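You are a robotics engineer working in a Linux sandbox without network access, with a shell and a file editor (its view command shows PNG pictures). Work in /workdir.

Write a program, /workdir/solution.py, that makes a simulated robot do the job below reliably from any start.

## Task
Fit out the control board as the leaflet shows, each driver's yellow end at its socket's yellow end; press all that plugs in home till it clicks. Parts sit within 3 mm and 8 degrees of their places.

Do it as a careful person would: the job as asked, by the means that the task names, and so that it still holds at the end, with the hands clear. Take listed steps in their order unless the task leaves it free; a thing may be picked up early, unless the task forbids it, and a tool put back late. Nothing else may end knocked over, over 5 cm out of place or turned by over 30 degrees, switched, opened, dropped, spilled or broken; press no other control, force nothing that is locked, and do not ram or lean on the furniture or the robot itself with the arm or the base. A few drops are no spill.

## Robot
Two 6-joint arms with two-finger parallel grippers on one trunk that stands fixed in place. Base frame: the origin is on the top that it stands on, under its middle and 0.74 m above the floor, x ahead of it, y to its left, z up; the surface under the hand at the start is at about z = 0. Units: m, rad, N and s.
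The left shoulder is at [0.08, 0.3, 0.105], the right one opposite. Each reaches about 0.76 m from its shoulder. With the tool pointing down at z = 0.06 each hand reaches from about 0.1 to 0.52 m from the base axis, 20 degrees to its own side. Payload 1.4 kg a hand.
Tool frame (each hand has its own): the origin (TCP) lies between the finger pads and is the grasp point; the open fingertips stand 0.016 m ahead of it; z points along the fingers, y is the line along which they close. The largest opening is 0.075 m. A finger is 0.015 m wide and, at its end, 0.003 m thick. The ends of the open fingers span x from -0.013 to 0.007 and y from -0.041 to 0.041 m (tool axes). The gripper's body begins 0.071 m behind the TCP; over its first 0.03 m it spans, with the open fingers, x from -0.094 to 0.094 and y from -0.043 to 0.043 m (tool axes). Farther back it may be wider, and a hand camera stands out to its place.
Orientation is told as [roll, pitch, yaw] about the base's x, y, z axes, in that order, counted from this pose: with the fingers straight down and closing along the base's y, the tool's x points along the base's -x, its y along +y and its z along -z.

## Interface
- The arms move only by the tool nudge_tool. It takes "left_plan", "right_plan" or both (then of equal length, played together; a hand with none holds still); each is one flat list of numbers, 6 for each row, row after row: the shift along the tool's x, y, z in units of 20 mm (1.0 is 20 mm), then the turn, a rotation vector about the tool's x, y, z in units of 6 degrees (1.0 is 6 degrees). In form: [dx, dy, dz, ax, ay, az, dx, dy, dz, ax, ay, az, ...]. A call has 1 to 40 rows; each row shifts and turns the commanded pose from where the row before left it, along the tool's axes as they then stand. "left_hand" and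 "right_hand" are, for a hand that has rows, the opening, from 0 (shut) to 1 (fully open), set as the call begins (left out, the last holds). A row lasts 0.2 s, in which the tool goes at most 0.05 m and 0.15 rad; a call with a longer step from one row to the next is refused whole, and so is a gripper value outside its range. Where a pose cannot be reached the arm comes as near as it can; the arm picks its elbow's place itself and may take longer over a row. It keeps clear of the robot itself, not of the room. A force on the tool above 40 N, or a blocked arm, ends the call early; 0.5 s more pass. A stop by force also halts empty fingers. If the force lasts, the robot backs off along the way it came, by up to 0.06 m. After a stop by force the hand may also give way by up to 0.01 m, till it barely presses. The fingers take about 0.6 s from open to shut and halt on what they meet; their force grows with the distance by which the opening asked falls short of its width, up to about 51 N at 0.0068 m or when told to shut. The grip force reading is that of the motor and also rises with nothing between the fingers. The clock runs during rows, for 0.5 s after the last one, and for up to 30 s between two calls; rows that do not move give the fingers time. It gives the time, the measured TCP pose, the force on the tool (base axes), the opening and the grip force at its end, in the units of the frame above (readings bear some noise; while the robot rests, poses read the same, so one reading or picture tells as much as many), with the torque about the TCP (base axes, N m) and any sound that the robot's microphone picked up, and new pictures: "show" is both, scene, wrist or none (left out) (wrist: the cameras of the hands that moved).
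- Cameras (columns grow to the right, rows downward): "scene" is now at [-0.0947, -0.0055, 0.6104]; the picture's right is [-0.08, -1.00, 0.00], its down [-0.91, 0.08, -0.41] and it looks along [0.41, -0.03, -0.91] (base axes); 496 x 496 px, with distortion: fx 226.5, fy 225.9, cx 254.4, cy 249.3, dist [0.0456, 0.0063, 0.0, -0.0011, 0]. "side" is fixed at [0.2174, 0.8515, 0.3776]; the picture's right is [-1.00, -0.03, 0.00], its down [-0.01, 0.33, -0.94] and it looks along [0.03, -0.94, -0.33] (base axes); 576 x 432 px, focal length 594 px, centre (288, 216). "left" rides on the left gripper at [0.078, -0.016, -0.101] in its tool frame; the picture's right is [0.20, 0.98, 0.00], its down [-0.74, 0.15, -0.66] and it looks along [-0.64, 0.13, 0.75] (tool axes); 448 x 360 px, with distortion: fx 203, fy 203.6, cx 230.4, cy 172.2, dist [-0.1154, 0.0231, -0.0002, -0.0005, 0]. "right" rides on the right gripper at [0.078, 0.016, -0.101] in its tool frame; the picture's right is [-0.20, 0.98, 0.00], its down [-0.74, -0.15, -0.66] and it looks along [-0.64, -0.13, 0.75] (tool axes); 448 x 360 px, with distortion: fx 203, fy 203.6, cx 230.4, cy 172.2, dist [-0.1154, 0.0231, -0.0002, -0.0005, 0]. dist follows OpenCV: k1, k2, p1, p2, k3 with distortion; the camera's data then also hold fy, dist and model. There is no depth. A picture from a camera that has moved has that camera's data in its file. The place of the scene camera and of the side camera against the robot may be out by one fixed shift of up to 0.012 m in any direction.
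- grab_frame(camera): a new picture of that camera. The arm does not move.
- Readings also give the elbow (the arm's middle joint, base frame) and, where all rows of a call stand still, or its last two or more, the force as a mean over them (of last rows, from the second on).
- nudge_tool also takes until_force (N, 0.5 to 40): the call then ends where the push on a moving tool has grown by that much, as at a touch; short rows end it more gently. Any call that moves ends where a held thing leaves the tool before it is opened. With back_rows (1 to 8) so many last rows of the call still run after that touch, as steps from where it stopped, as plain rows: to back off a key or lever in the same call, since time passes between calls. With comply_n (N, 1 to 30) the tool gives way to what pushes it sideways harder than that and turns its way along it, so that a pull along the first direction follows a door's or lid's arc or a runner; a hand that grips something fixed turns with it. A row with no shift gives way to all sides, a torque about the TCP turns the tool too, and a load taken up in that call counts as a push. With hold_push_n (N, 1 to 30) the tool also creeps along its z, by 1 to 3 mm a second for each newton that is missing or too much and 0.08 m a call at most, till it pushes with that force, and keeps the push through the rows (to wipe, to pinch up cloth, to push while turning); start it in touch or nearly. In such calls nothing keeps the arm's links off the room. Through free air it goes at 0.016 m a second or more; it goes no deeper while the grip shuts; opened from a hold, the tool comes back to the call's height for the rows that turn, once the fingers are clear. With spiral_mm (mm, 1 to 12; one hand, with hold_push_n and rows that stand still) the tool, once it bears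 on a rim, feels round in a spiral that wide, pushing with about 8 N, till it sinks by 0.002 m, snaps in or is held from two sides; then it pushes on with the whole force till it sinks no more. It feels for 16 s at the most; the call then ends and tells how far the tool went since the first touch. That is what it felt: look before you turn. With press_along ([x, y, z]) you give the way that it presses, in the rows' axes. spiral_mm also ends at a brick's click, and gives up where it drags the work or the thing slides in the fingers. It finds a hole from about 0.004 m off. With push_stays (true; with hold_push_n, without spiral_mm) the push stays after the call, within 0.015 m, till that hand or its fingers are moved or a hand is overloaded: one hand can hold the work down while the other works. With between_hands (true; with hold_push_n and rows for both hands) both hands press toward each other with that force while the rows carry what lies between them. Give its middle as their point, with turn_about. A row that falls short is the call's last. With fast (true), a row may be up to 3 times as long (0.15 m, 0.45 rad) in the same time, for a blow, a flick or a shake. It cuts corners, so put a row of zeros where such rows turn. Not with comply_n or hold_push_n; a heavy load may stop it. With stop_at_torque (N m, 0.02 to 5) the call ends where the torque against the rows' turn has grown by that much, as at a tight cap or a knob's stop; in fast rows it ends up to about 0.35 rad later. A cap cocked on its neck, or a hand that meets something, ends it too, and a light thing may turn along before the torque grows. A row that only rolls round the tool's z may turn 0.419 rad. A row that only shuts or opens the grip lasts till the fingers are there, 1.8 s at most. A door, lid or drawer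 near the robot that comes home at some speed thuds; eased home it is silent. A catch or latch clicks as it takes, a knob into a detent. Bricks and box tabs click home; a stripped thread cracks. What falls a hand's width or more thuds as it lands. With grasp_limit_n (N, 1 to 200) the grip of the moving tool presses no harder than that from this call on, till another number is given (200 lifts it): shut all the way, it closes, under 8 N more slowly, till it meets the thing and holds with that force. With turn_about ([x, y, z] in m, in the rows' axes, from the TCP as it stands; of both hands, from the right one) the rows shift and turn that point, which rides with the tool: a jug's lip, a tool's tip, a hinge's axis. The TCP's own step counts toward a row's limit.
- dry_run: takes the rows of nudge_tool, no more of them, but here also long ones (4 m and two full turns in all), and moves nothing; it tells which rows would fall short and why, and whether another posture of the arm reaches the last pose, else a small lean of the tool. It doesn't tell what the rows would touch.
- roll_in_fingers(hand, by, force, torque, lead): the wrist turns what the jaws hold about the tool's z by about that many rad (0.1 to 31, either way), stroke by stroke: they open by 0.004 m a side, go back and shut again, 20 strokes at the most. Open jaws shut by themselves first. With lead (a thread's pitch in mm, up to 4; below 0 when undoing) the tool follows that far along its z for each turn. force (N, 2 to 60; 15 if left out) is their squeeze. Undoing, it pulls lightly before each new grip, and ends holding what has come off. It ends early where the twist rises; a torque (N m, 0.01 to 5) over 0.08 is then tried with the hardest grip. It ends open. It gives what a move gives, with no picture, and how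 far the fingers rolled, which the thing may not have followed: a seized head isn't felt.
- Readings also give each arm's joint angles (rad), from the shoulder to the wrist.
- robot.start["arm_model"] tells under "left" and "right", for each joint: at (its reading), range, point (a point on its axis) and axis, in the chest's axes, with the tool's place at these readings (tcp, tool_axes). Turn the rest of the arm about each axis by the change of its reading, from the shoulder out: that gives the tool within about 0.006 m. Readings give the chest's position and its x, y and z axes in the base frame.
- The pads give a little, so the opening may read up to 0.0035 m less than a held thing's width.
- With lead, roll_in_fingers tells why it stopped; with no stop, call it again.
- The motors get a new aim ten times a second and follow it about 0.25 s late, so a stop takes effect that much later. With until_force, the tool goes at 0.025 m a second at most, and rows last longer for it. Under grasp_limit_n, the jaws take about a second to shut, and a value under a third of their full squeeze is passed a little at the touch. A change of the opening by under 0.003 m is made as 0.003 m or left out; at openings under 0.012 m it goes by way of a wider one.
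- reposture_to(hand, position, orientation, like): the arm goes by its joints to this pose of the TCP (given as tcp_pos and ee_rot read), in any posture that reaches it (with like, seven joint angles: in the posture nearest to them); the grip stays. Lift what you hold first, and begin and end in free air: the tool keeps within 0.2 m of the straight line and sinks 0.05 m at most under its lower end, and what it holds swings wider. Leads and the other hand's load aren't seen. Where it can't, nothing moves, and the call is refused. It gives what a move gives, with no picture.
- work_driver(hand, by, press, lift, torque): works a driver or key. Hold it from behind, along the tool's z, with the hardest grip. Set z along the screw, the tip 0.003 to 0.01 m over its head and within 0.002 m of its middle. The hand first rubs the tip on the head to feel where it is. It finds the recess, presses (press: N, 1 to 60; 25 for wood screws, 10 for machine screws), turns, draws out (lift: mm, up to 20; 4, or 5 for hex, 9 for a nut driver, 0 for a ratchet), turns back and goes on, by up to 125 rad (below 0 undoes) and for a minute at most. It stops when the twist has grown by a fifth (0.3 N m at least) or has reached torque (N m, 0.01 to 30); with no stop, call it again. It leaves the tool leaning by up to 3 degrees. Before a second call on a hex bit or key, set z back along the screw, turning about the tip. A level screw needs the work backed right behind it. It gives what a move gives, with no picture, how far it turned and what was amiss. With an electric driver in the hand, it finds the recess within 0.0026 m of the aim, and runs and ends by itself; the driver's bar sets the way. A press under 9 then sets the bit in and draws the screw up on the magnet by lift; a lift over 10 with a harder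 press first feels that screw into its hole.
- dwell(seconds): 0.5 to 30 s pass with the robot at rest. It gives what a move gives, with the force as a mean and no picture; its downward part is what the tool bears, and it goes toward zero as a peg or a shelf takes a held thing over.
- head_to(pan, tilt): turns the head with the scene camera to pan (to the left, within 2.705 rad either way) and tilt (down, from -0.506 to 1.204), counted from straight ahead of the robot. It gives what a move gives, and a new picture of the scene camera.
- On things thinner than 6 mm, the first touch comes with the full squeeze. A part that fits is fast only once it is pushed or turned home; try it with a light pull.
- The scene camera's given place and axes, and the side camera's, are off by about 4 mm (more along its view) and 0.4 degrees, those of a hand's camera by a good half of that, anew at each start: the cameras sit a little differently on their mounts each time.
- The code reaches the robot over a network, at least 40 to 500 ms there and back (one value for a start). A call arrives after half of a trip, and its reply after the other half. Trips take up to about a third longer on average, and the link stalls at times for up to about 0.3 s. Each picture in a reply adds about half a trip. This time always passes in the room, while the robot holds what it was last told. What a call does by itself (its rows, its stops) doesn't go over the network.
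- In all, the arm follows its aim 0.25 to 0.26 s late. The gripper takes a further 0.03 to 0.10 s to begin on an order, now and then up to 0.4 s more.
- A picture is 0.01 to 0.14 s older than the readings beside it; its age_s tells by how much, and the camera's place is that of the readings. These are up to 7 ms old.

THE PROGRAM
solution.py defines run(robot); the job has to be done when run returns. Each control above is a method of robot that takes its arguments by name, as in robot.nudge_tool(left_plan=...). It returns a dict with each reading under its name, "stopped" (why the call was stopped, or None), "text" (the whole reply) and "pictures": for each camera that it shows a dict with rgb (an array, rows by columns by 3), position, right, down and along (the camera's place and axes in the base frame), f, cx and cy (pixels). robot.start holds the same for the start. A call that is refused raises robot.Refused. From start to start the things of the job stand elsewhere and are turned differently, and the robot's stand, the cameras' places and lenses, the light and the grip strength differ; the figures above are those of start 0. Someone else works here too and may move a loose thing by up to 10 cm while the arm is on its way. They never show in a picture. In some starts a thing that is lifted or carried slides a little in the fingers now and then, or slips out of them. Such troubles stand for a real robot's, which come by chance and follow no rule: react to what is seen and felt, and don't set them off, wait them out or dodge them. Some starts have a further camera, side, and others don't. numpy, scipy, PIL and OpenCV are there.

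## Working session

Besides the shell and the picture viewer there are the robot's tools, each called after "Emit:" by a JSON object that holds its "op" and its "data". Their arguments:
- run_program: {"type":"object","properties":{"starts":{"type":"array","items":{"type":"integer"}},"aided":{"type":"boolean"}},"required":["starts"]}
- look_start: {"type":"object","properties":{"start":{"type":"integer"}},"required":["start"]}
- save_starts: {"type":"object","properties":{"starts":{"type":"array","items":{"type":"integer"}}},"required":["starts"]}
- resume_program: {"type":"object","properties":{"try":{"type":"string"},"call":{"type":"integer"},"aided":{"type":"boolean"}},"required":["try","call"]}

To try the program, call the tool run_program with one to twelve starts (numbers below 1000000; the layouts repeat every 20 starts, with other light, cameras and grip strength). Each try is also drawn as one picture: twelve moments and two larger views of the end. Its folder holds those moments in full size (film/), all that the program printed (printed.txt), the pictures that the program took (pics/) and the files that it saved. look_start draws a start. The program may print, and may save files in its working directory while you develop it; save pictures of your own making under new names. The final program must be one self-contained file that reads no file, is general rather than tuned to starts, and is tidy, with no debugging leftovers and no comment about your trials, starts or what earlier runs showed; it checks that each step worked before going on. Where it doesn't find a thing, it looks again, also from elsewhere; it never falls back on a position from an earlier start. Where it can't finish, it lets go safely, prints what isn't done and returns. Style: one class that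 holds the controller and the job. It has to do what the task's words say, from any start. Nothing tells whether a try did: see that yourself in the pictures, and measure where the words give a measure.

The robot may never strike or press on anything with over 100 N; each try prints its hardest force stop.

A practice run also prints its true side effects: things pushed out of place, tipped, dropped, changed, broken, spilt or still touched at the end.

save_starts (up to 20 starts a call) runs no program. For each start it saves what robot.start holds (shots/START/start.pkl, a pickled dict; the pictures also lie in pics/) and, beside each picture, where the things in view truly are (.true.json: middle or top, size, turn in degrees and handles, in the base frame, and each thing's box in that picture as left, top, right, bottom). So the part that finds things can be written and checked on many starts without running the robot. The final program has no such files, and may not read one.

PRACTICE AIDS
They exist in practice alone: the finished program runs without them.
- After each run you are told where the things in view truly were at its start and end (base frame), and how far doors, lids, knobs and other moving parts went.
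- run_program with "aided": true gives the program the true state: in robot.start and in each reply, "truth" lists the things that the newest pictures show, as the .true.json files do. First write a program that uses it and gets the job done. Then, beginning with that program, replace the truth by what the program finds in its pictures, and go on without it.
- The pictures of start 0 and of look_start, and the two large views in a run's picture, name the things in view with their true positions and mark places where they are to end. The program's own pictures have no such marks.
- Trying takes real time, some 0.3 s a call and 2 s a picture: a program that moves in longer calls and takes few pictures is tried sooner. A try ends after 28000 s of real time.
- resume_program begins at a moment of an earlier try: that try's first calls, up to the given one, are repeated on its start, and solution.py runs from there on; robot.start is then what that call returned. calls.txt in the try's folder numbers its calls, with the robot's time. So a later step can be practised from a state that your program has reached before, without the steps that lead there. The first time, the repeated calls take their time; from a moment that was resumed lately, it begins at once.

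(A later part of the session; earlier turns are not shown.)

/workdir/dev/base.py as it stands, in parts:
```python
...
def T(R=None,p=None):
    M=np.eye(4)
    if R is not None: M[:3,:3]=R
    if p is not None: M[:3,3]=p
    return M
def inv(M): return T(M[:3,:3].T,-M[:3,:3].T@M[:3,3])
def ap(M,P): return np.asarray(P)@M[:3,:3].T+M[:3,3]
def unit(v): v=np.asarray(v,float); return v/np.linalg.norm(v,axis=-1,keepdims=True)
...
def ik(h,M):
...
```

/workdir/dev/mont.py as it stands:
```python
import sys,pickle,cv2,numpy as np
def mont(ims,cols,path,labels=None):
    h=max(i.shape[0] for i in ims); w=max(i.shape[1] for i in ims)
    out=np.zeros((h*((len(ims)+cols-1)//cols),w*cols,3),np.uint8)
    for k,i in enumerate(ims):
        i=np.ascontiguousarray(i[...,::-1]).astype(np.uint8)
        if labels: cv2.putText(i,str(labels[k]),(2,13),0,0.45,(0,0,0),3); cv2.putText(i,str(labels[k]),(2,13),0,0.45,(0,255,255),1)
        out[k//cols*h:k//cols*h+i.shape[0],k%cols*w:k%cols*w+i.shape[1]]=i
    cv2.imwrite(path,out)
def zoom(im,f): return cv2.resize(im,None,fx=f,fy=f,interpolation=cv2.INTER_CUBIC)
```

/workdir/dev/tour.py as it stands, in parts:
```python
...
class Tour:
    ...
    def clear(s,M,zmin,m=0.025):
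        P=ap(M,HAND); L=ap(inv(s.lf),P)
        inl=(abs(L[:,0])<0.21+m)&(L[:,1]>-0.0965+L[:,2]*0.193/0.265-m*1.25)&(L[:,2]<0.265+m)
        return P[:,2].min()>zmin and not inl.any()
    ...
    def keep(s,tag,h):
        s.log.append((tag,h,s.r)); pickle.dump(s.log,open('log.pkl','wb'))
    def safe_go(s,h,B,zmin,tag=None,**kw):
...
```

View /workdir/start0/pics/000_scene.png

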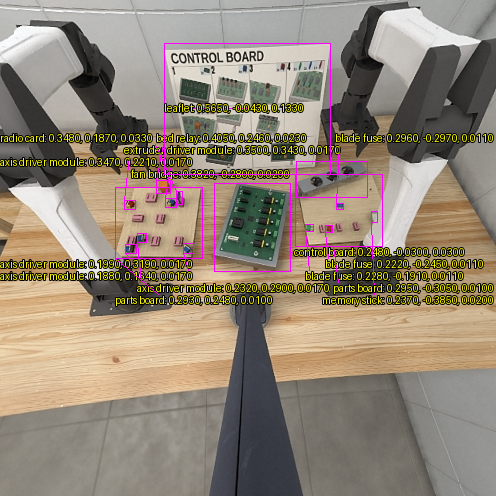

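View /workdir/start0/pics/000_left.png

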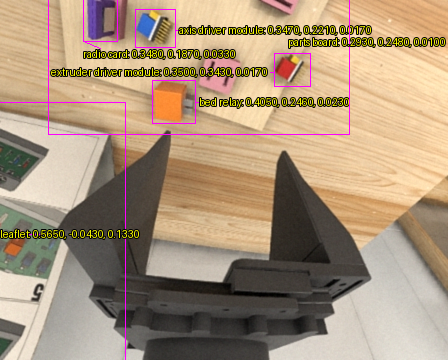

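View /workdir/v/a.png

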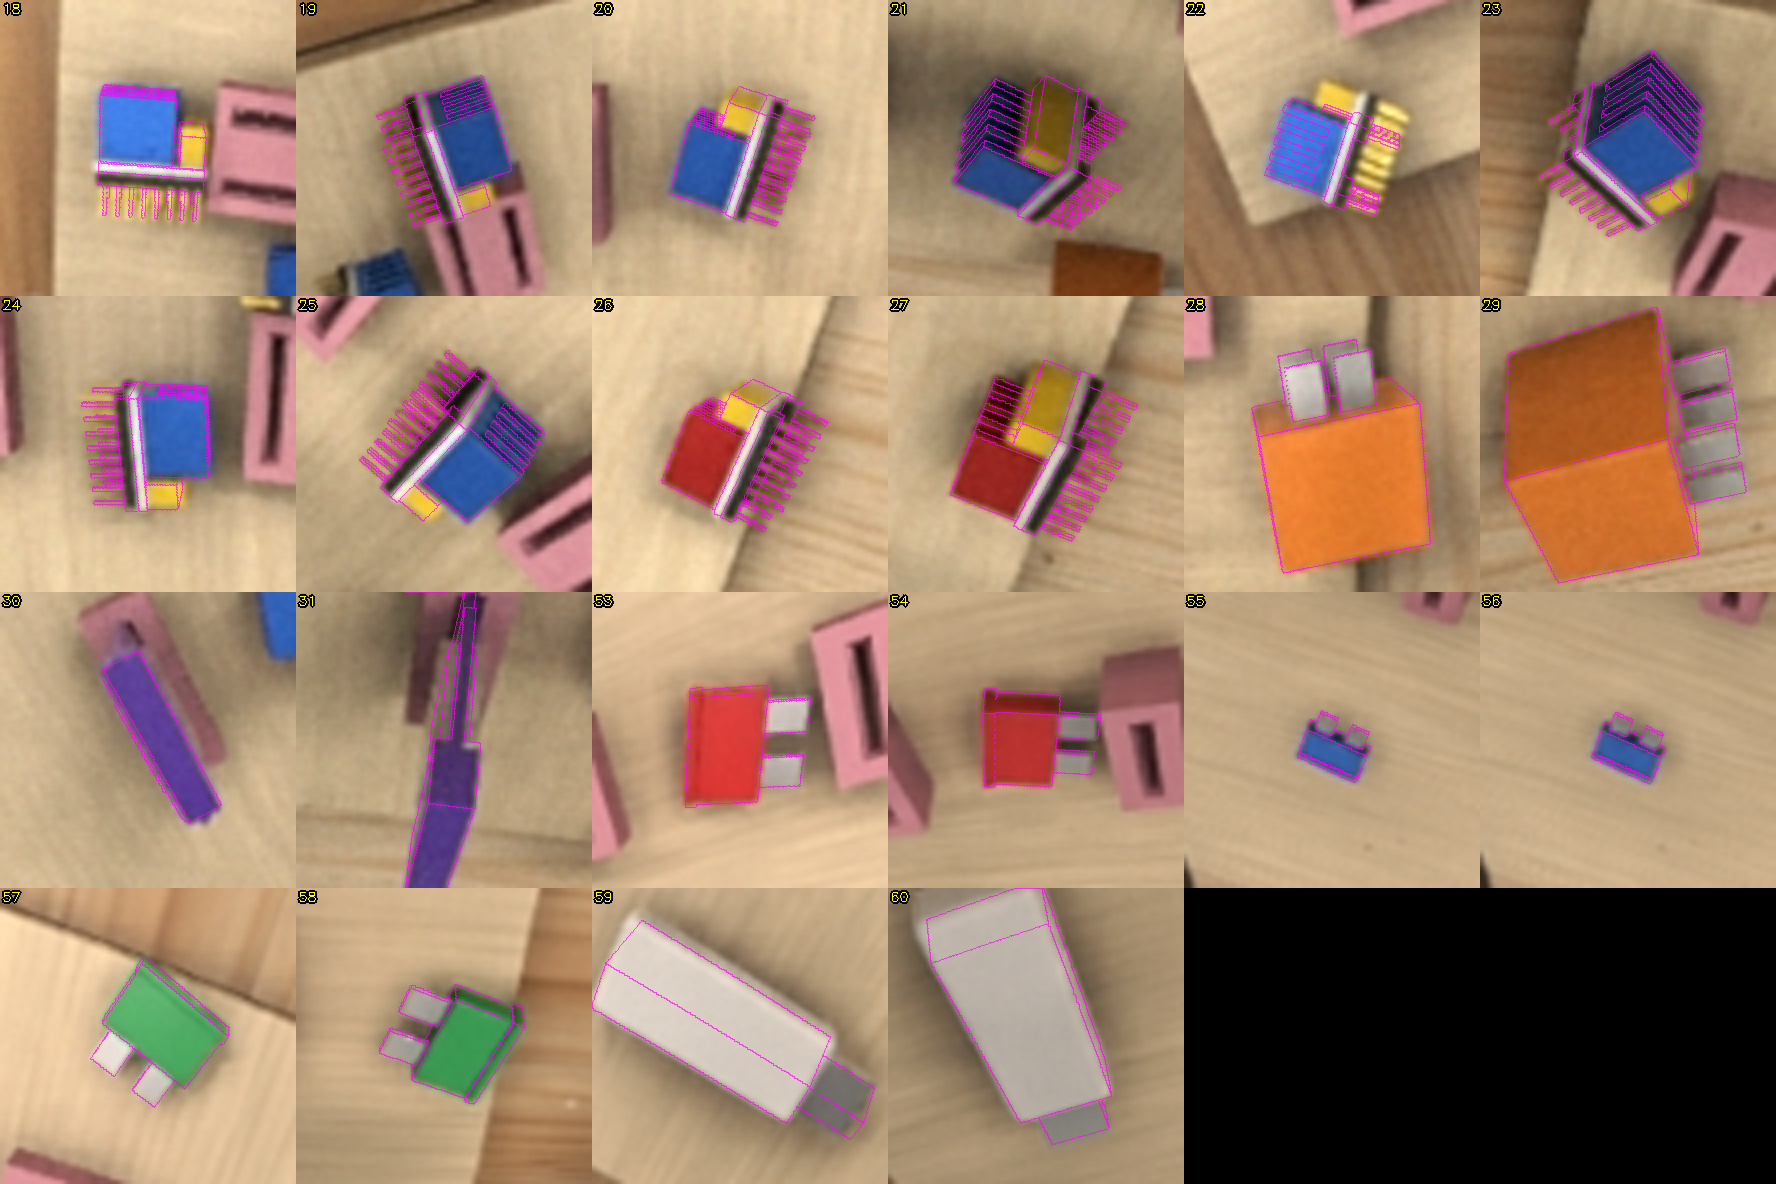

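```bash
cd /workdir && python3 -c "
import json,pickle
for s in range(20):
    tr=json.load(open(f'shots/{s}/pics/000_scene.true.json'))['things']
    print(s,' | '.join('%s %.0f,%.0f,%.0f y%s t%s'%(t['name'].split()[0][:5],*[c*1000 for c in t['centre']],t.get('yaw'),t.get('tilt')) for t in tr))
print(tr[0],tr[3])
"
```

```text
0 contr 248,-30,30 y163.0 t0 | fan 382,-280,29 y-72.0 t0 | axis 199,319,17 y88.0 t93 | axis 347,221,17 y-110.0 t93 | axis 188,164,17 y136.0 t93 | axis 232,290,17 y90.0 t93 | extru 350,343,17 y-101.0 t93 | blade 222,-245,11 y73.0 t87 | blade 296,-297,11 y169.0 t87 | blade 228,-191,11 y-109.0 t87 | bed 405,246,23 y2.0 t90 | radio 348,187,33 y-95.0 t0 | memor 237,-385,20 y-90.0 t90 | parts 295,-305,10 y-90.0 t0 | parts 293,248,10 y-95.0 t0 | leafl 565,-43,133 y-91.0 t0
1 contr 366,-50,30 y10.0 t0 | fan 517,-367,25 y-51.0 t3 | axis 248,265,11 y-176.0 t180 | axis 519,347,11 y53.0 t180 | axis 362,160,17 y169.0 t93 | axis 468,123,8 y-74.0 t93 | extru 552,167,12 y4.0 t125 | blade 374,-261,11 y-104.0 t87 | blade 356,-421,11 y-20.0 t87 | blade 290,-202,11 y-179.0 t87 | bed 482,250,23 y22.0 t90 | radio 452,204,33 y-84.0 t0 | memor 337,-382,20 y-89.0 t90 | parts 394,-302,10 y-89.0 t0 | parts 387,253,10 y-84.0 t0 | leafl 668,-16,133 y-86.0 t0
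2 contr 391,31,30 y77.0 t0 | fan 452,-371,25 y-102.0 t3 | axis 185,349,8 y-51.0 t93 | axis 263,254,17 y11.0 t93 | axis 471,364,17 y-63.0 t93 | axis 336,238,17 y22.0 t93 | extru 420,397,17 y173.0 t93 | blade 302,-259,11 y-87.0 t87 | blade 383,-379,11 y-47.0 t87 | blade 330,-219,11 y-52.0 t87 | bed 416,213,23 y-57.0 t90 | radio 422,253,33 y-88.0 t0 | memor 279,-346,20 y-106.0 t90 | parts 360,305,10 y-88.0 t0 | parts 357,-286,10 y-106.0 t0 | leafl 630,60,133 y-89.0 t0
3 contr 415,135,30 y-90.0 t0 | fan 494,-202,25 y-50.0 t3 | axis 268,553,8 y19.0 t93 | axis 450,487,17 y-142.0 t93 | axis 342,435,17 y60.0 t93 | axis 381,357,17 y67.0 t93 | extru 262,403,11 y179.0 t180 | blade 346,-21,6 y90.0 t61 | blade 356,-182,11 y7.0 t87 | blade 319,-98,11 y139.0 t87 | bed 507,403,23 y2.0 t90 | radio 449,345,33 y-94.0 t0 | memor 337,-235,20 y-90.0 t90 | parts 395,-155,10 y-90.0 t0 | parts 393,404,10 y-94.0 t0
4 contr 236,16,30 y-7.0 t0 | fan 357,-262,29 y-89.0 t0 | axis 409,281,17 y-121.0 t93 | axis 356,408,17 y-79.0 t93 | extru 348,200,16 y-76.0 t90 | blade 176,-218,7 y171.0 t118 | blade 427,-168,7 y0.0 t50 | blade 275,-219,11 y176.0 t87 | bed 229,269,23 y112.0 t90 | radio 360,251,33 y-88.0 t0 | memor 246,-343,20 y-89.0 t90 | parts 298,304,10 y-88.0 t0 | parts 302,-263,10 y-89.0 t0 | leafl 574,45,133 y-90.0 t0
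5 contr 302,39,30 y109.0 t0 | fan 453,-350,20 y78.0 t0 | axis 233,430,11 y97.0 t180 | axis 215,326,10 y158.0 t92 | axis 459,275,17 y-97.0 t93 | axis 309,294,17 y-164.0 t93 | extru 242,231,17 y-60.0 t93 | blade 342,-174,11 y105.0 t87 | blade 236,-248,11 y11.0 t87 | blade 244,-208,11 y-20.0 t87 | bed 392,387,23 y144.0 t90 | radio 405,250,33 y-90.0 t0 | memor 286,-343,20 y-88.0 t90 | parts 345,305,10 y-90.0 t0 | parts 341,-261,10 y-88.0 t0 | leafl 623,45,133 y-92.0 t0
6 contr 298,109,30 y-18.0 t0 | fan 411,-214,25 y-84.0 t3 | axis 182,490,11 y18.0 t180 | axis 399,312,17 y-75.0 t93 | axis 303,276,17 y160.0 t93 | axis 183,340,17 y-48.0 t93 | extru 267,301,17 y-85.0 t93 | blade 161,-181,2 y-129.0 t87 | blade 269,-238,11 y-115.0 t87 | blade 298,-58,2 y41.0 t87 | bed 364,362,23 y7.0 t90 | radio 355,300,33 y-90.0 t0 | memor 237,-285,20 y-90.0 t90 | parts 295,355,10 y-90.0 t0 | parts 295,-205,10 y-90.0 t0 | leafl 568,52,133 y-92.0 t0
7 contr 359,-1,30 y-177.0 t0 | fan 503,-270,25 y75.0 t3 | axis 235,266,8 y-172.0 t93 | axis 405,227,17 y28.0 t93 | axis 404,178,17 y146.0 t93 | axis 382,373,11 y132.0 t81 | extru 282,155,17 y37.0 t93 | blade 307,-201,11 y-121.0 t87 | blade 413,-363,11 y33.0 t87 | blade 281,-165,2 y-47.0 t87 | bed 532,251,18 y13.0 t90 | radio 453,196,33 y-92.0 t0 | memor 345,-384,20 y-89.0 t90 | parts 402,-302,10 y-89.0 t0 | parts 395,253,10 y-92.0 t0 | leafl 675,16,133 y-91.0 t0
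8 contr 345,36,30 y-25.0 t0 | fan 416,-289,25 y87.0 t3 | axis 241,411,8 y-23.0 t93 | axis 280,190,12 y-84.0 t122 | axis 352,229,17 y126.0 t93 | axis 415,236,17 y-166.0 t93 | extru 429,383,17 y157.0 t93 | blade 291,-202,11 y124.0 t87 | blade 330,-358,11 y34.0 t87 | blade 342,-200,11 y-38.0 t87 | bed 337,399,23 y88.0 t90 | radio 455,250,33 y-90.0 t0 | memor 331,-325,20 y-87.0 t90 | parts 395,305,10 y-90.0 t0 | parts 385,-242,10 y-87.0 t0 | leafl 664,40,133 y-94.0 t0
9 contr 385,160,30 y89.0 t0 | fan 456,-211,19 y72.0 t46 | axis 243,496,17 y-86.0 t93 | axis 187,406,8 y-120.0 t93 | axis 370,435,17 y48.0 t93 | axis 488,397,11 y-2.0 t180 | extru 449,361,17 y18.0 t93 | blade 298,-32,11 y102.0 t87 | blade 216,-135,2 y62.0 t87 | blade 228,-80,11 y152.0 t87 | bed 377,484,23 y13.0 t90 | radio 404,355,33 y-91.0 t0 | memor 293,-225,20 y-88.0 t90 | parts 348,-143,10 y-88.0 t0 | parts 345,411,10 y-91.0 t0
10 contr 365,-15,30 y-90.0 t0 | fan 371,-183,25 y179.0 t3 | axis 215,338,13 y120.0 t168 | axis 237,159,17 y-177.0 t93 | axis 357,352,17 y-58.0 t93 | axis 483,186,10 y-23.0 t93 | extru 373,272,17 y-22.0 t93 | blade 267,-252,11 y-54.0 t87 | blade 359,-269,11 y-172.0 t87 | blade 319,-242,11 y-149.0 t87 | bed 359,203,23 y-75.0 t90 | radio 405,200,33 y-90.0 t0 | memor 287,-385,20 y-90.0 t90 | parts 345,255,10 y-90.0 t0 | parts 345,-305,10 y-90.0 t0 | leafl 620,-9,133 y-89.0 t0
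11 contr 386,-77,30 y-179.0 t0 | fan 481,-446,25 y89.0 t3 | axis 283,353,8 y-10.0 t93 | axis 493,180,17 y-35.0 t93 | axis 480,82,10 y-71.0 t93 | axis 538,148,11 y19.0 t138 | extru 323,163,17 y39.0 t93 | blade 289,-271,9 y176.0 t108 | blade 471,-275,11 y73.0 t87 | blade 270,-210,2 y113.0 t87 | bed 437,298,23 y102.0 t90 | radio 457,147,33 y-84.0 t0 | memor 340,-468,20 y-95.0 t90 | parts 392,196,10 y-84.0 t0 | parts 404,-393,10 y-95.0 t0 | leafl 667,-74,133 y-90.0 t0
12 contr 338,-81,30 y89.0 t0 | fan 428,-411,29 y110.0 t0 | axis 256,229,17 y78.0 t93 | axis 273,318,8 y-40.0 t93 | axis 218,144,11 y-161.0 t180 | axis 385,208,17 y138.0 t93 | extru 345,299,17 y133.0 t93 | blade 223,-323,2 y-155.0 t87 | blade 319,-373,11 y-123.0 t87 | blade 335,-267,11 y-178.0 t87 | bed 446,306,23 y65.0 t90 | radio 408,151,33 y-87.0 t0 | memor 298,-441,20 y-96.0 t90 | parts 364,-367,10 y-96.0 t0 | parts 346,203,10 y-87.0 t0 | leafl 619,-73,133 y-90.0 t0
13 contr 397,116,30 y-166.0 t0 | fan 515,-230,29 y-85.0 t0 | axis 255,361,11 y-162.0 t180 | axis 471,344,17 y37.0 t93 | axis 377,321,17 y10.0 t93 | axis 423,382,17 y-61.0 t93 | extru 381,476,11 y59.0 t180 | blade 330,-104,11 y-55.0 t87 | blade 461,-248,11 y65.0 t87 | blade 313,-53,2 y155.0 t87 | bed 526,437,20 y0.0 t103 | radio 455,300,33 y-90.0 t0 | memor 349,-297,20 y-86.0 t90 | parts 395,355,10 y-90.0 t0 | parts 401,-213,10 y-86.0 t0 | leafl 676,102,133 y-89.0 t0
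14 contr 310,7,30 y-5.0 t0 | fan 419,-296,25 y-101.0 t3 | axis 215,404,12 y178.0 t118 | axis 437,215,17 y-93.0 t93 | axis 484,373,11 y6.0 t138 | axis 373,284,17 y-171.0 t93 | extru 256,276,17 y-101.0 t93 | blade 217,-117,2 y-50.0 t87 | blade 254,-405,2 y-142.0 t87 | blade 242,-222,11 y-32.0 t87 | bed 327,396,23 y79.0 t90 | radio 399,247,33 y-92.0 t0 | memor 287,-335,20 y-90.0 t90 | parts 341,304,10 y-92.0 t0 | parts 345,-255,10 y-90.0 t0 | leafl 619,87,133 y-88.0 t0
15 contr 415,35,30 y-90.0 t0 | fan 498,-344,25 y-20.0 t3 | axis 222,375,8 y-94.0 t93 | axis 460,208,17 y-170.0 t93 | axis 390,212,17 y132.0 t93 | axis 453,285,17 y-108.0 t93 | extru 393,398,17 y5.0 t93 | blade 382,-119,2 y150.0 t87 | blade 401,-167,11 y158.0 t87 | blade 285,-231,11 y-126.0 t87 | bed 251,269,16 y158.0 t60 | radio 449,242,33 y-92.0 t0 | memor 336,-342,20 y-88.0 t90 | parts 392,299,10 y-92.0 t0 | parts 392,-260,10 y-88.0 t0 | leafl 664,10,133 y-89.0 t0
16 contr 302,103,30 y-84.0 t0 | fan 422,-296,25 y-44.0 t3 | axis 179,487,8 y66.0 t93 | axis 346,496,8 y56.0 t93 | axis 244,305,17 y117.0 t93 | axis 186,295,17 y-104.0 t93 | extru 273,261,17 y60.0 t93 | blade 166,-150,2 y77.0 t87 | blade 268,-254,11 y148.0 t87 | blade 170,-64,2 y-170.0 t87 | bed 379,352,23 y87.0 t90 | radio 355,300,33 y-90.0 t0 | memor 239,-304,20 y-91.0 t90 | parts 295,355,10 y-90.0 t0 | parts 298,-225,10 y-91.0 t0 | leafl 571,56,133 y-93.0 t0
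17 contr 315,-15,30 y-90.0 t0 | fan 371,-397,25 y-121.0 t3 | axis 143,327,8 y64.0 t93 | axis 167,140,11 y-136.0 t180 | axis 339,339,17 y138.0 t93 | axis 381,341,17 y-149.0 t93 | extru 256,277,17 y-133.0 t93 | blade 170,-166,2 y-103.0 t87 | blade 271,-383,11 y170.0 t87 | blade 250,-216,11 y-138.0 t87 | bed 453,216,17 y-15.0 t180 | radio 355,200,33 y-90.0 t0 | memor 233,-413,20 y-96.0 t90 | parts 295,255,10 y-90.0 t0 | parts 300,-340,10 y-96.0 t0 | leafl 577,-34,133 y-89.0 t0
18 contr 427,86,30 y-176.0 t0 | fan 515,-214,25 y-24.0 t3 | axis 246,448,8 y-37.0 t93 | axis 398,318,17 y42.0 t93 | axis 460,474,11 y86.0 t180 | axis 521,341,13 y0.0 t52 | extru 304,229,10 y-95.0 t93 | blade 283,-138,11 y7.0 t87 | blade 460,-115,11 y-27.0 t87 | blade 305,-44,2 y47.0 t87 | bed 377,450,23 y77.0 t90 | radio 455,300,33 y-90.0 t0 | memor 337,-285,20 y-90.0 t90 | parts 395,355,10 y-90.0 t0 | parts 395,-205,10 y-90.0 t0 | leafl 681,109,133 y-90.0 t0
19 contr 281,-71,30 y-36.0 t0 | fan 392,-430,25 y-57.0 t3 | axis 183,334,10 y98.0 t93 | axis 247,322,12 y90.0 t71 | axis 386,303,17 y149.0 t93 | axis 184,158,17 y175.0 t93 | extru 398,193,17 y177.0 t93 | blade 275,-328,11 y21.0 t87 | blade 302,-271,11 y-86.0 t87 | blade 266,-280,11 y120.0 t87 | bed 244,111,23 y-87.0 t90 | radio 355,150,33 y-90.0 t0 | memor 237,-435,20 y-90.0 t90 | parts 295,-355,10 y-90.0 t0 | parts 295,205,10 y-90.0 t0 | leafl 573,-80,133 y-89.0 t0
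{'name': 'control board', 'centre': [0.281, -0.071, 0.03], 'size': [0.25, 0.17, 0.06], 'yaw': -36.0, 'tilt': 0, 'foot_top_z': [0.0, 0.06], 'box': [216, 220, 288, 294]} {'name': 'axis driver module', 'centre': [0.247, 0.322, 0.012], 'size': [0.015, 0.02, 0.022], 'yaw': 90.0, 'tilt': 71, 'foot_top_z': [-0.001, 0.024], 'box': [138, 276, 148, 283]}
```

```bash
cd /workdir && cat > solution.py <<'EOF'
import sys; sys.path.insert(0,'/workdir/dev')
from tour import *
np.set_printoptions(precision=3,suppress=True,linewidth=200)
def G(z,x,tip):
    z,x=unit(z),unit(x); return T(np.stack([x,np.cross(z,x),z],-1),np.array(tip)/1e3-z*0.0155-x*0.0015)
def run(robot):
    s=Tour(robot); rng=np.random.default_rng(0); print(robot.start['text'][:300])
    cases=[('perp',G([-1,0,0],[0,0,1],[-3,0,5]),20,G([0,0,-1],[0,1,0],[0,-3,8]),13),
           ('opp',G([0,0,1],[0,1,0],[0,0,4]),15,G([0,0,-1],[0,1,0],[0,-3,8]),13)]
    for name,gl,wl,gr,wr in cases:
        n=200000; X=np.tile(np.eye(4),(n,1,1)); X[:,:3,:3]=Rot.random(n,random_state=1).as_matrix(); X[:,:3,3]=rng.uniform([.22,-.05,.16],[.34,.05,.26],(n,3))
        back=T(None,[0,0,-.06]); m=np.min([ik('left',X@gl)[1],ik('right',X@gr)[1],ik('left',X@gl@back)[1],ik('right',X@gr@back)[1]],0)
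        for k in np.argsort(-m):
            if s.clear(X[k]@gl,.08) and s.clear(X[k]@gr,.08): break
        X=X[k]; print(name,'margin',m[k],(m>.15).mean(),X[:3,3],(X@gl)[:3,2],(X@gr)[:3,2])
        s.safe_go('left',X@gl@back,.08); s.safe_go('right',X@gr@back,.08)
        s.r=robot.nudge_tool(left_plan=[0,0,.5,0,0,0]*6,left_hand=wl/75); print(s.r['stopped'],ap(inv(X@gl),s.r['left_tcp_pos']))
        print(robot.dry_run(right_plan=[0,0,.25,0,0,0]*20)['text'])
        for i in range(7):
            s.r=robot.nudge_tool(right_plan=[0,0,.25,0,0,0]*2,right_hand=(wr+10)/75,show='both' if i>=4 else 'none')
            print(i,s.r['stopped'],ap(inv(X@gr),s.r['right_tcp_pos']),ap(inv(X@gl),s.r['left_tcp_pos']),s.r['right_contact_force'])
            if i>=4: s.keep((name,i),'right')
        print(s.r['text'])
        s.r=robot.nudge_tool(right_plan=[0,0,-.5,0,0,0]*7,left_plan=[0,0,-.5,0,0,0]*7)
EOF
```

```text
(no output)
```

Emit:
{"op": "run_program", "data": {"starts": [0], "aided": true}}

```text
start 0: the program ran to its end; ended at 42 s after 24 calls; force stops 0; side effects: none; picture: runs/006_start0/film.png
truly, at the start (base frame, m): control board middle [0.248, -0.03, 0.03], turned 163.0 degrees; fan bridge middle [0.382, -0.28, 0.029], turned -72.0 degrees; axis driver module middle [0.199, 0.319, 0.017], turned 88.0 degrees; axis driver module middle [0.347, 0.221, 0.017], turned -110.0 degrees; axis driver module middle [0.188, 0.164, 0.017], turned 136.0 degrees; axis driver module middle [0.232, 0.29, 0.017], turned 90.0 degrees; extruder driver module middle [0.35, 0.343, 0.017], turned -101.0 degrees; blade fuse middle [0.222, -0.245, 0.011], turned 73.0 degrees; blade fuse middle [0.296, -0.297, 0.011], turned 169.0 degrees; blade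 fuse middle [0.228, -0.191, 0.011], turned -109.0 degrees; bed relay middle [0.405, 0.246, 0.023], turned 2.0 degrees; radio card middle [0.348, 0.187, 0.033], turned -95.0 degrees; memory stick middle [0.237, -0.385, 0.02], turned -90.0 degrees; parts board middle [0.295, -0.305, 0.01], turned -90.0 degrees; parts board middle [0.293, 0.248, 0.01], turned -95.0 degrees; leaflet middle [0.565, -0.043, 0.133], turned -91.0 degrees
truly, at the end (base frame, m): control board middle [0.248, -0.03, 0.03], turned 163.0 degrees; fan bridge middle [0.382, -0.28, 0.029], turned -72.0 degrees; axis driver module middle [0.199, 0.319, 0.017], turned 88.0 degrees; axis driver module middle [0.347, 0.221, 0.017], turned -110.0 degrees; axis driver module middle [0.188, 0.164, 0.017], turned 136.0 degrees; axis driver module middle [0.232, 0.29, 0.017], turned 90.0 degrees; extruder driver module middle [0.35, 0.343, 0.017], turned -101.0 degrees; blade fuse middle [0.222, -0.245, 0.011], turned 73.0 degrees; blade fuse middle [0.296, -0.297, 0.011], turned 169.0 degrees; blade fuse middle [0.228, -0.191, 0.011], turned -109.0 degrees; bed relay middle [0.405, 0.246, 0.023], turned 2.0 degrees; radio card middle [0.348, 0.187, 0.033], turned -95.0 degrees; memory stick middle [0.237, -0.385, 0.02], turned -90.0 degrees; parts board middle [0.293, 0.248, 0.01], turned -95.0 degrees; parts board middle [0.295, -0.305, 0.01], turned -90.0 degrees; leaflet middle [0.565, -0.043, 0.133], turned -91.0 degrees
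01] [-0.1, -1.0, -0.6]
5 None [ 0.001 -0.001 -0.001] [ 0.    -0.002 -0.001] [-0.8, 0.6, 0.5]
6 None [ 0.003 -0.002  0.008] [-0.001 -0.002 -0.   ] [-0.1, -0.3, -0.4]
time_s: 16.7
left_tcp_pos: [0.3056, 0.0274, 0.2326]
left_ee_rot: [-0.978, 0.314, 0.421]
left_contact_force: [0.6, 0.7, -0.1]
left_wrist_torque: [-0.02, 0.03, 0.01]
left_gripper_width: 0.02
left_gripper_force: 0.0
left_joint angles: [0.435, -0.166, 0.0, 1.997, 0.545, 0.831, 1.335]
left_elbow: [0.038, 0.31, 0.3651]
right_tcp_pos: [0.2969, 0.0097, 0.2288]
right_ee_rot: [1.016, -0.906, -0.707]
right_contact_force: [-0.1, -0.3, -0.4]
right_wrist_torque: [-0.06, -0.01, -0.04]
right_gripper_width: 0.0235
right_gripper_force: 0.1
right_joint angles: [1.112, -0.323, 0.0, 2.164, 0.152, 2.227, 0.855]
right_elbow: [0.032, -0.3572, 0.3549]
right joints allow a turn about the tool's z of: [1.222, -2.967]
chest position: [0.0, 0.0003, 0.1051]
chest axes: [[1.0, 0.0, 0.0], [0.0, 1.0, 0.0], [0.0, 0.0, 1.0]]
head pan, tilt: [-0.084, 1.143]
opp margin 0.30527704569013436 0.000905 [0.242 0.018 0.228] [ 0.023 -1.    -0.009] [-0.023  1.     0.009]
None [-0.001 -0.    -0.003]
every row is in reach
0 None [-0.001  0.001 -0.052] [-0.001 -0.    -0.003] [-0.2, -1.5, -0.3]
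1 None [-0.001  0.001 -0.041] [-0.001 -0.    -0.003] [0.7, -1.0, -0.3]
2 None [-0.002  0.001 -0.032] [-0.001 -0.    -0.003] [-0.6, -1.1, 0.0]
3 None [-0.002  0.    -0.022] [-0.001 -0.    -0.003] [-0.3, -1.2, -0.3]
4 None [-0.001  0.001 -0.012] [-0.001 -0.    -0.003] [-1.4, -0.3, -1.3]
5 None [-0.001  0.001 -0.001] [-0.001 -0.    -0.003] [-1.1, -1.3, -1.2]
6 None [-0.     0.     0.007] [-0.001  0.    -0.003] [-0.3, -5.0, -0.3]
time_s: 39.5
left_tcp_pos: [0.2401, 0.0324, 0.2294]
left_ee_rot: [1.56, -0.614, -3.11]
left_contact_force: [-0.1, 3.2, -0.3]
left_wrist_torque: [0.04, -0.01, -0.12]
left_gripper_width: 0.015
left_gripper_force: 0.2
left_joint angles: [0.632, -0.688, 0.0, 2.705, -0.435, 0.658, -0.967]
left_elbow: [-0.0588, 0.3872, 0.3089]
right_tcp_pos: [0.2385, 0.0014, 0.2302]
right_ee_rot: [-1.585, -0.623, -3.112]
right_contact_force: [-0.3, -5.0, -0.3]
right_wrist_torque: [-0.01, 0.02, 0.09]
right_gripper_width: 0.0235
right_gripper_force: 0.0
right_joint angles: [0.742, -0.538, 0.0, 2.667, -0.576, 0.721, -0.935]
right_elbow: [-0.0251, -0.378, 0.332]
right joints allow a turn about the tool's z of: [2.967, -1.047]
chest position: [0.0, 0.0003, 0.1051]
chest axes: [[1.0, 0.0, 0.0], [0.0, 1.0, 0.0], [0.0, 0.0, 1.0]]
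head pan, tilt: [-0.084, 1.143]
```

```bash
cd /workdir && head -12 runs/006_start0/printed.txt | cut -c1-200; sed -n 12,22p runs/006_start0/printed.txt | cut -c1-200; cd dev && python3 -c "
from mont import *
L=pickle.load(open('../runs/006_start0/log.pkl','rb'))
ims=[]
for t,h,r in L:
    print(t,list(r['pictures']))
    if t[1]>=5:
        for c in ('scene','right'): ims.append(r['pictures'][c]['rgb'])
mont(ims,4,'../v/a.png')"
```

```text
time_s: 0.0
left_tcp_pos: [0.3973, 0.296, 0.112]
left_ee_rot: [-0.007, 0.019, -0.002]
left_contact_force: [0.8, 0.9, 0.2]
left_wrist_torque: [0.05, 0.0, 0.01]
left_gripper_width: 0.075
left_gripper_force: 0.0
left_joint angles: [0.007, 0.445, 0.0, 1.332, 1.382, 1.564, 0.007]
left_elbow: [0.1939, 0.2
perp margin 0.6831731629598382 0.00794 [0.309 0.018 0.224] [ 0.171 -0.83  -0.531] [ 0.867  0.383 -0.318]
None [ 0.    -0.002 -0.001]
every row is in reach
every row is in reach
0 None [-0.001  0.001 -0.051] [ 0.    -0.002 -0.001] [0.5, -0.2, 0.2]
1 None [-0.001  0.002 -0.04 ] [ 0.    -0.002 -0.001] [-1.0, 0.5, 0.3]
2 None [-0.002  0.002 -0.031] [ 0.    -0.002 -0.001] [-0.7, 0.7, 0.7]
3 None [-0.001  0.001 -0.021] [ 0.    -0.002 -0.001] [-0.8, 0.9, 1.8]
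4 None [-0.001 -0.    -0.011] [ 0.    -0.002 -0.001] [-0.1, -1.0, -0.6]
5 None [ 0.001 -0.001 -0.001] [ 0.    -0.002 -0.001] [-0.8, 0.6, 0.5]
6 None [ 0.003 -0.002  0.008] [-0.001 -0.002 -0.   ] [-0.1, -0.3, -0.4]
time_s: 16.7
left_tcp_pos: [0.3056, 0.0274, 0.2326]
left_ee_rot: [-0.978, 0.314, 0.421]
('perp', 4) ['scene', 'right']
('perp', 5) ['scene', 'right']
('perp', 6) ['scene', 'right']
('opp', 4) ['scene', 'right']
('opp', 5) ['scene', 'right']
('opp', 6) ['scene', 'right']
```

View /workdir/v/a.png

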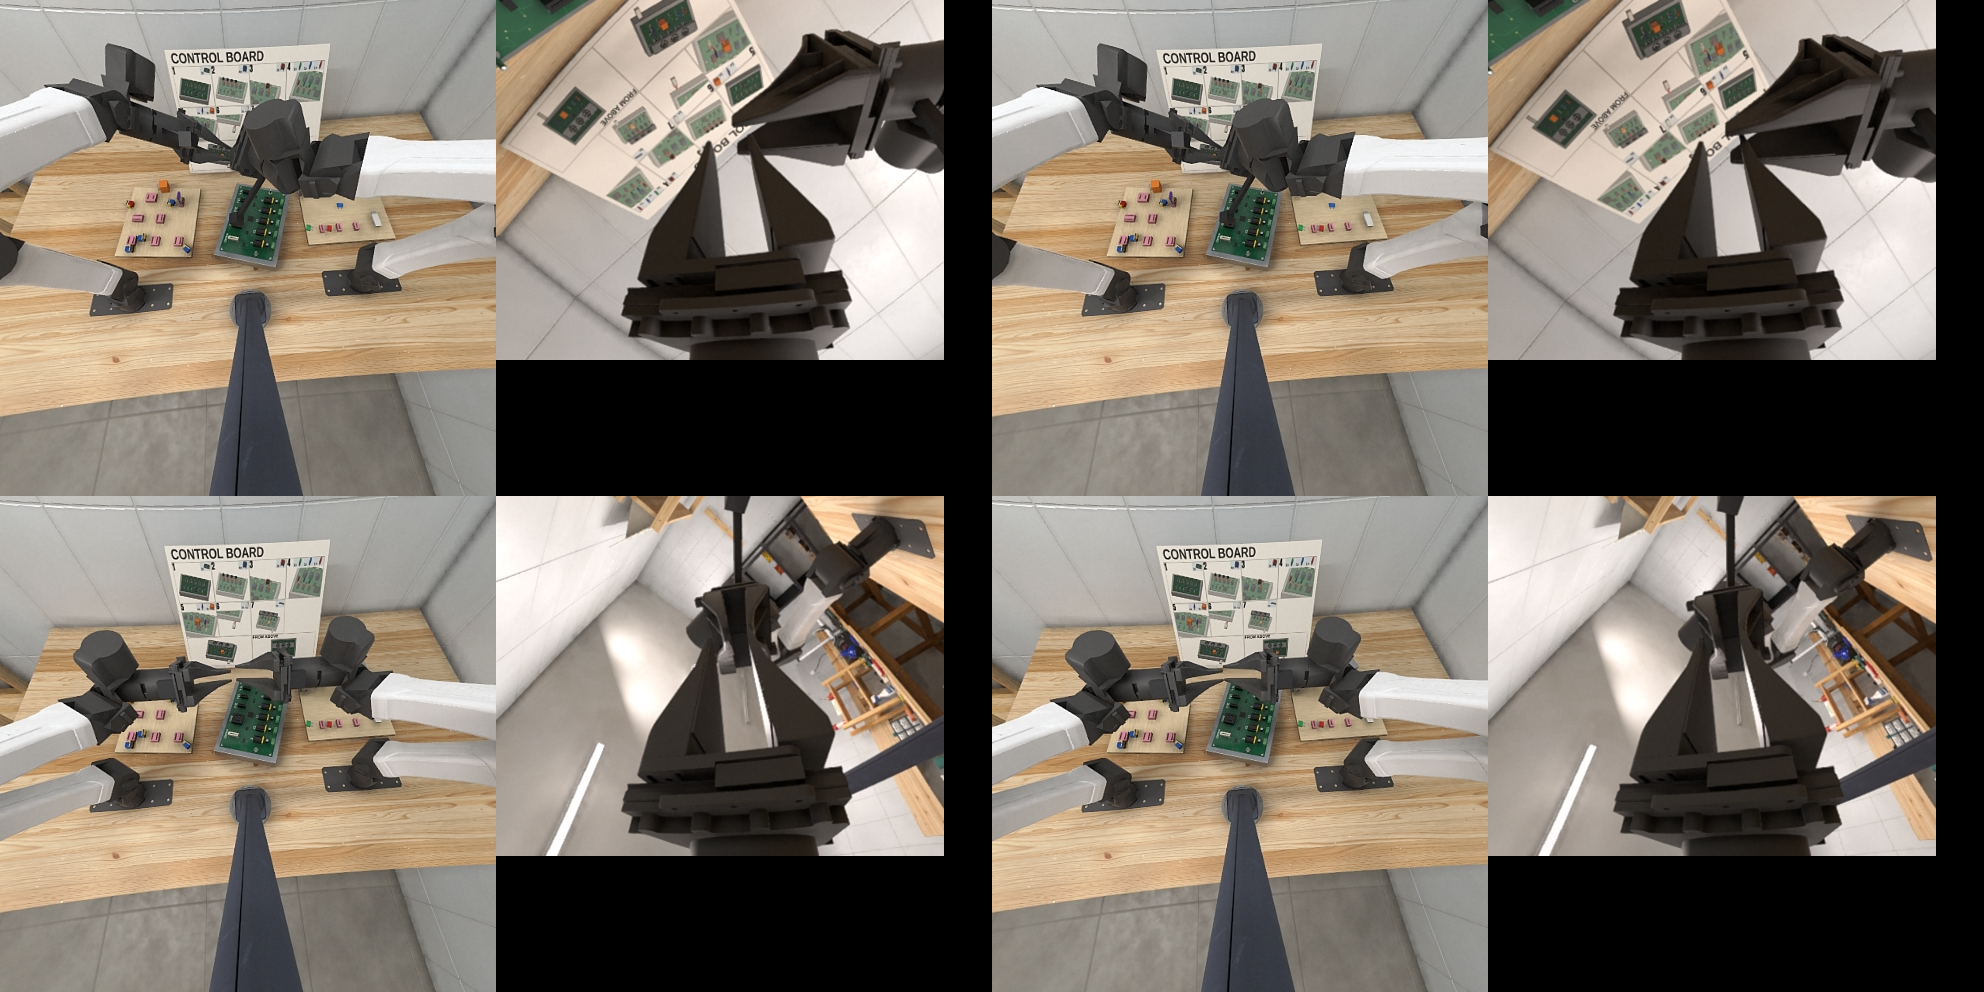

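```bash
cd /workdir
cd dev && python3 -c "
from mont import *
L=pickle.load(open('../runs/004_start0/log.pkl','rb'))
idx=[32,33,51,52,61,62,31,60]
print([L[i][0] for i in idx])
mont([zoom(L[i][2]['pictures'][L[i][1]]['rgb'][:250],1.45) for i in idx],3,'../v/a.png',idx)"
```

```text
['parts board', 'parts board', 'fan bridge', 'fan bridge', 'parts board', 'parts board', 'radio card', 'memory stick']
```

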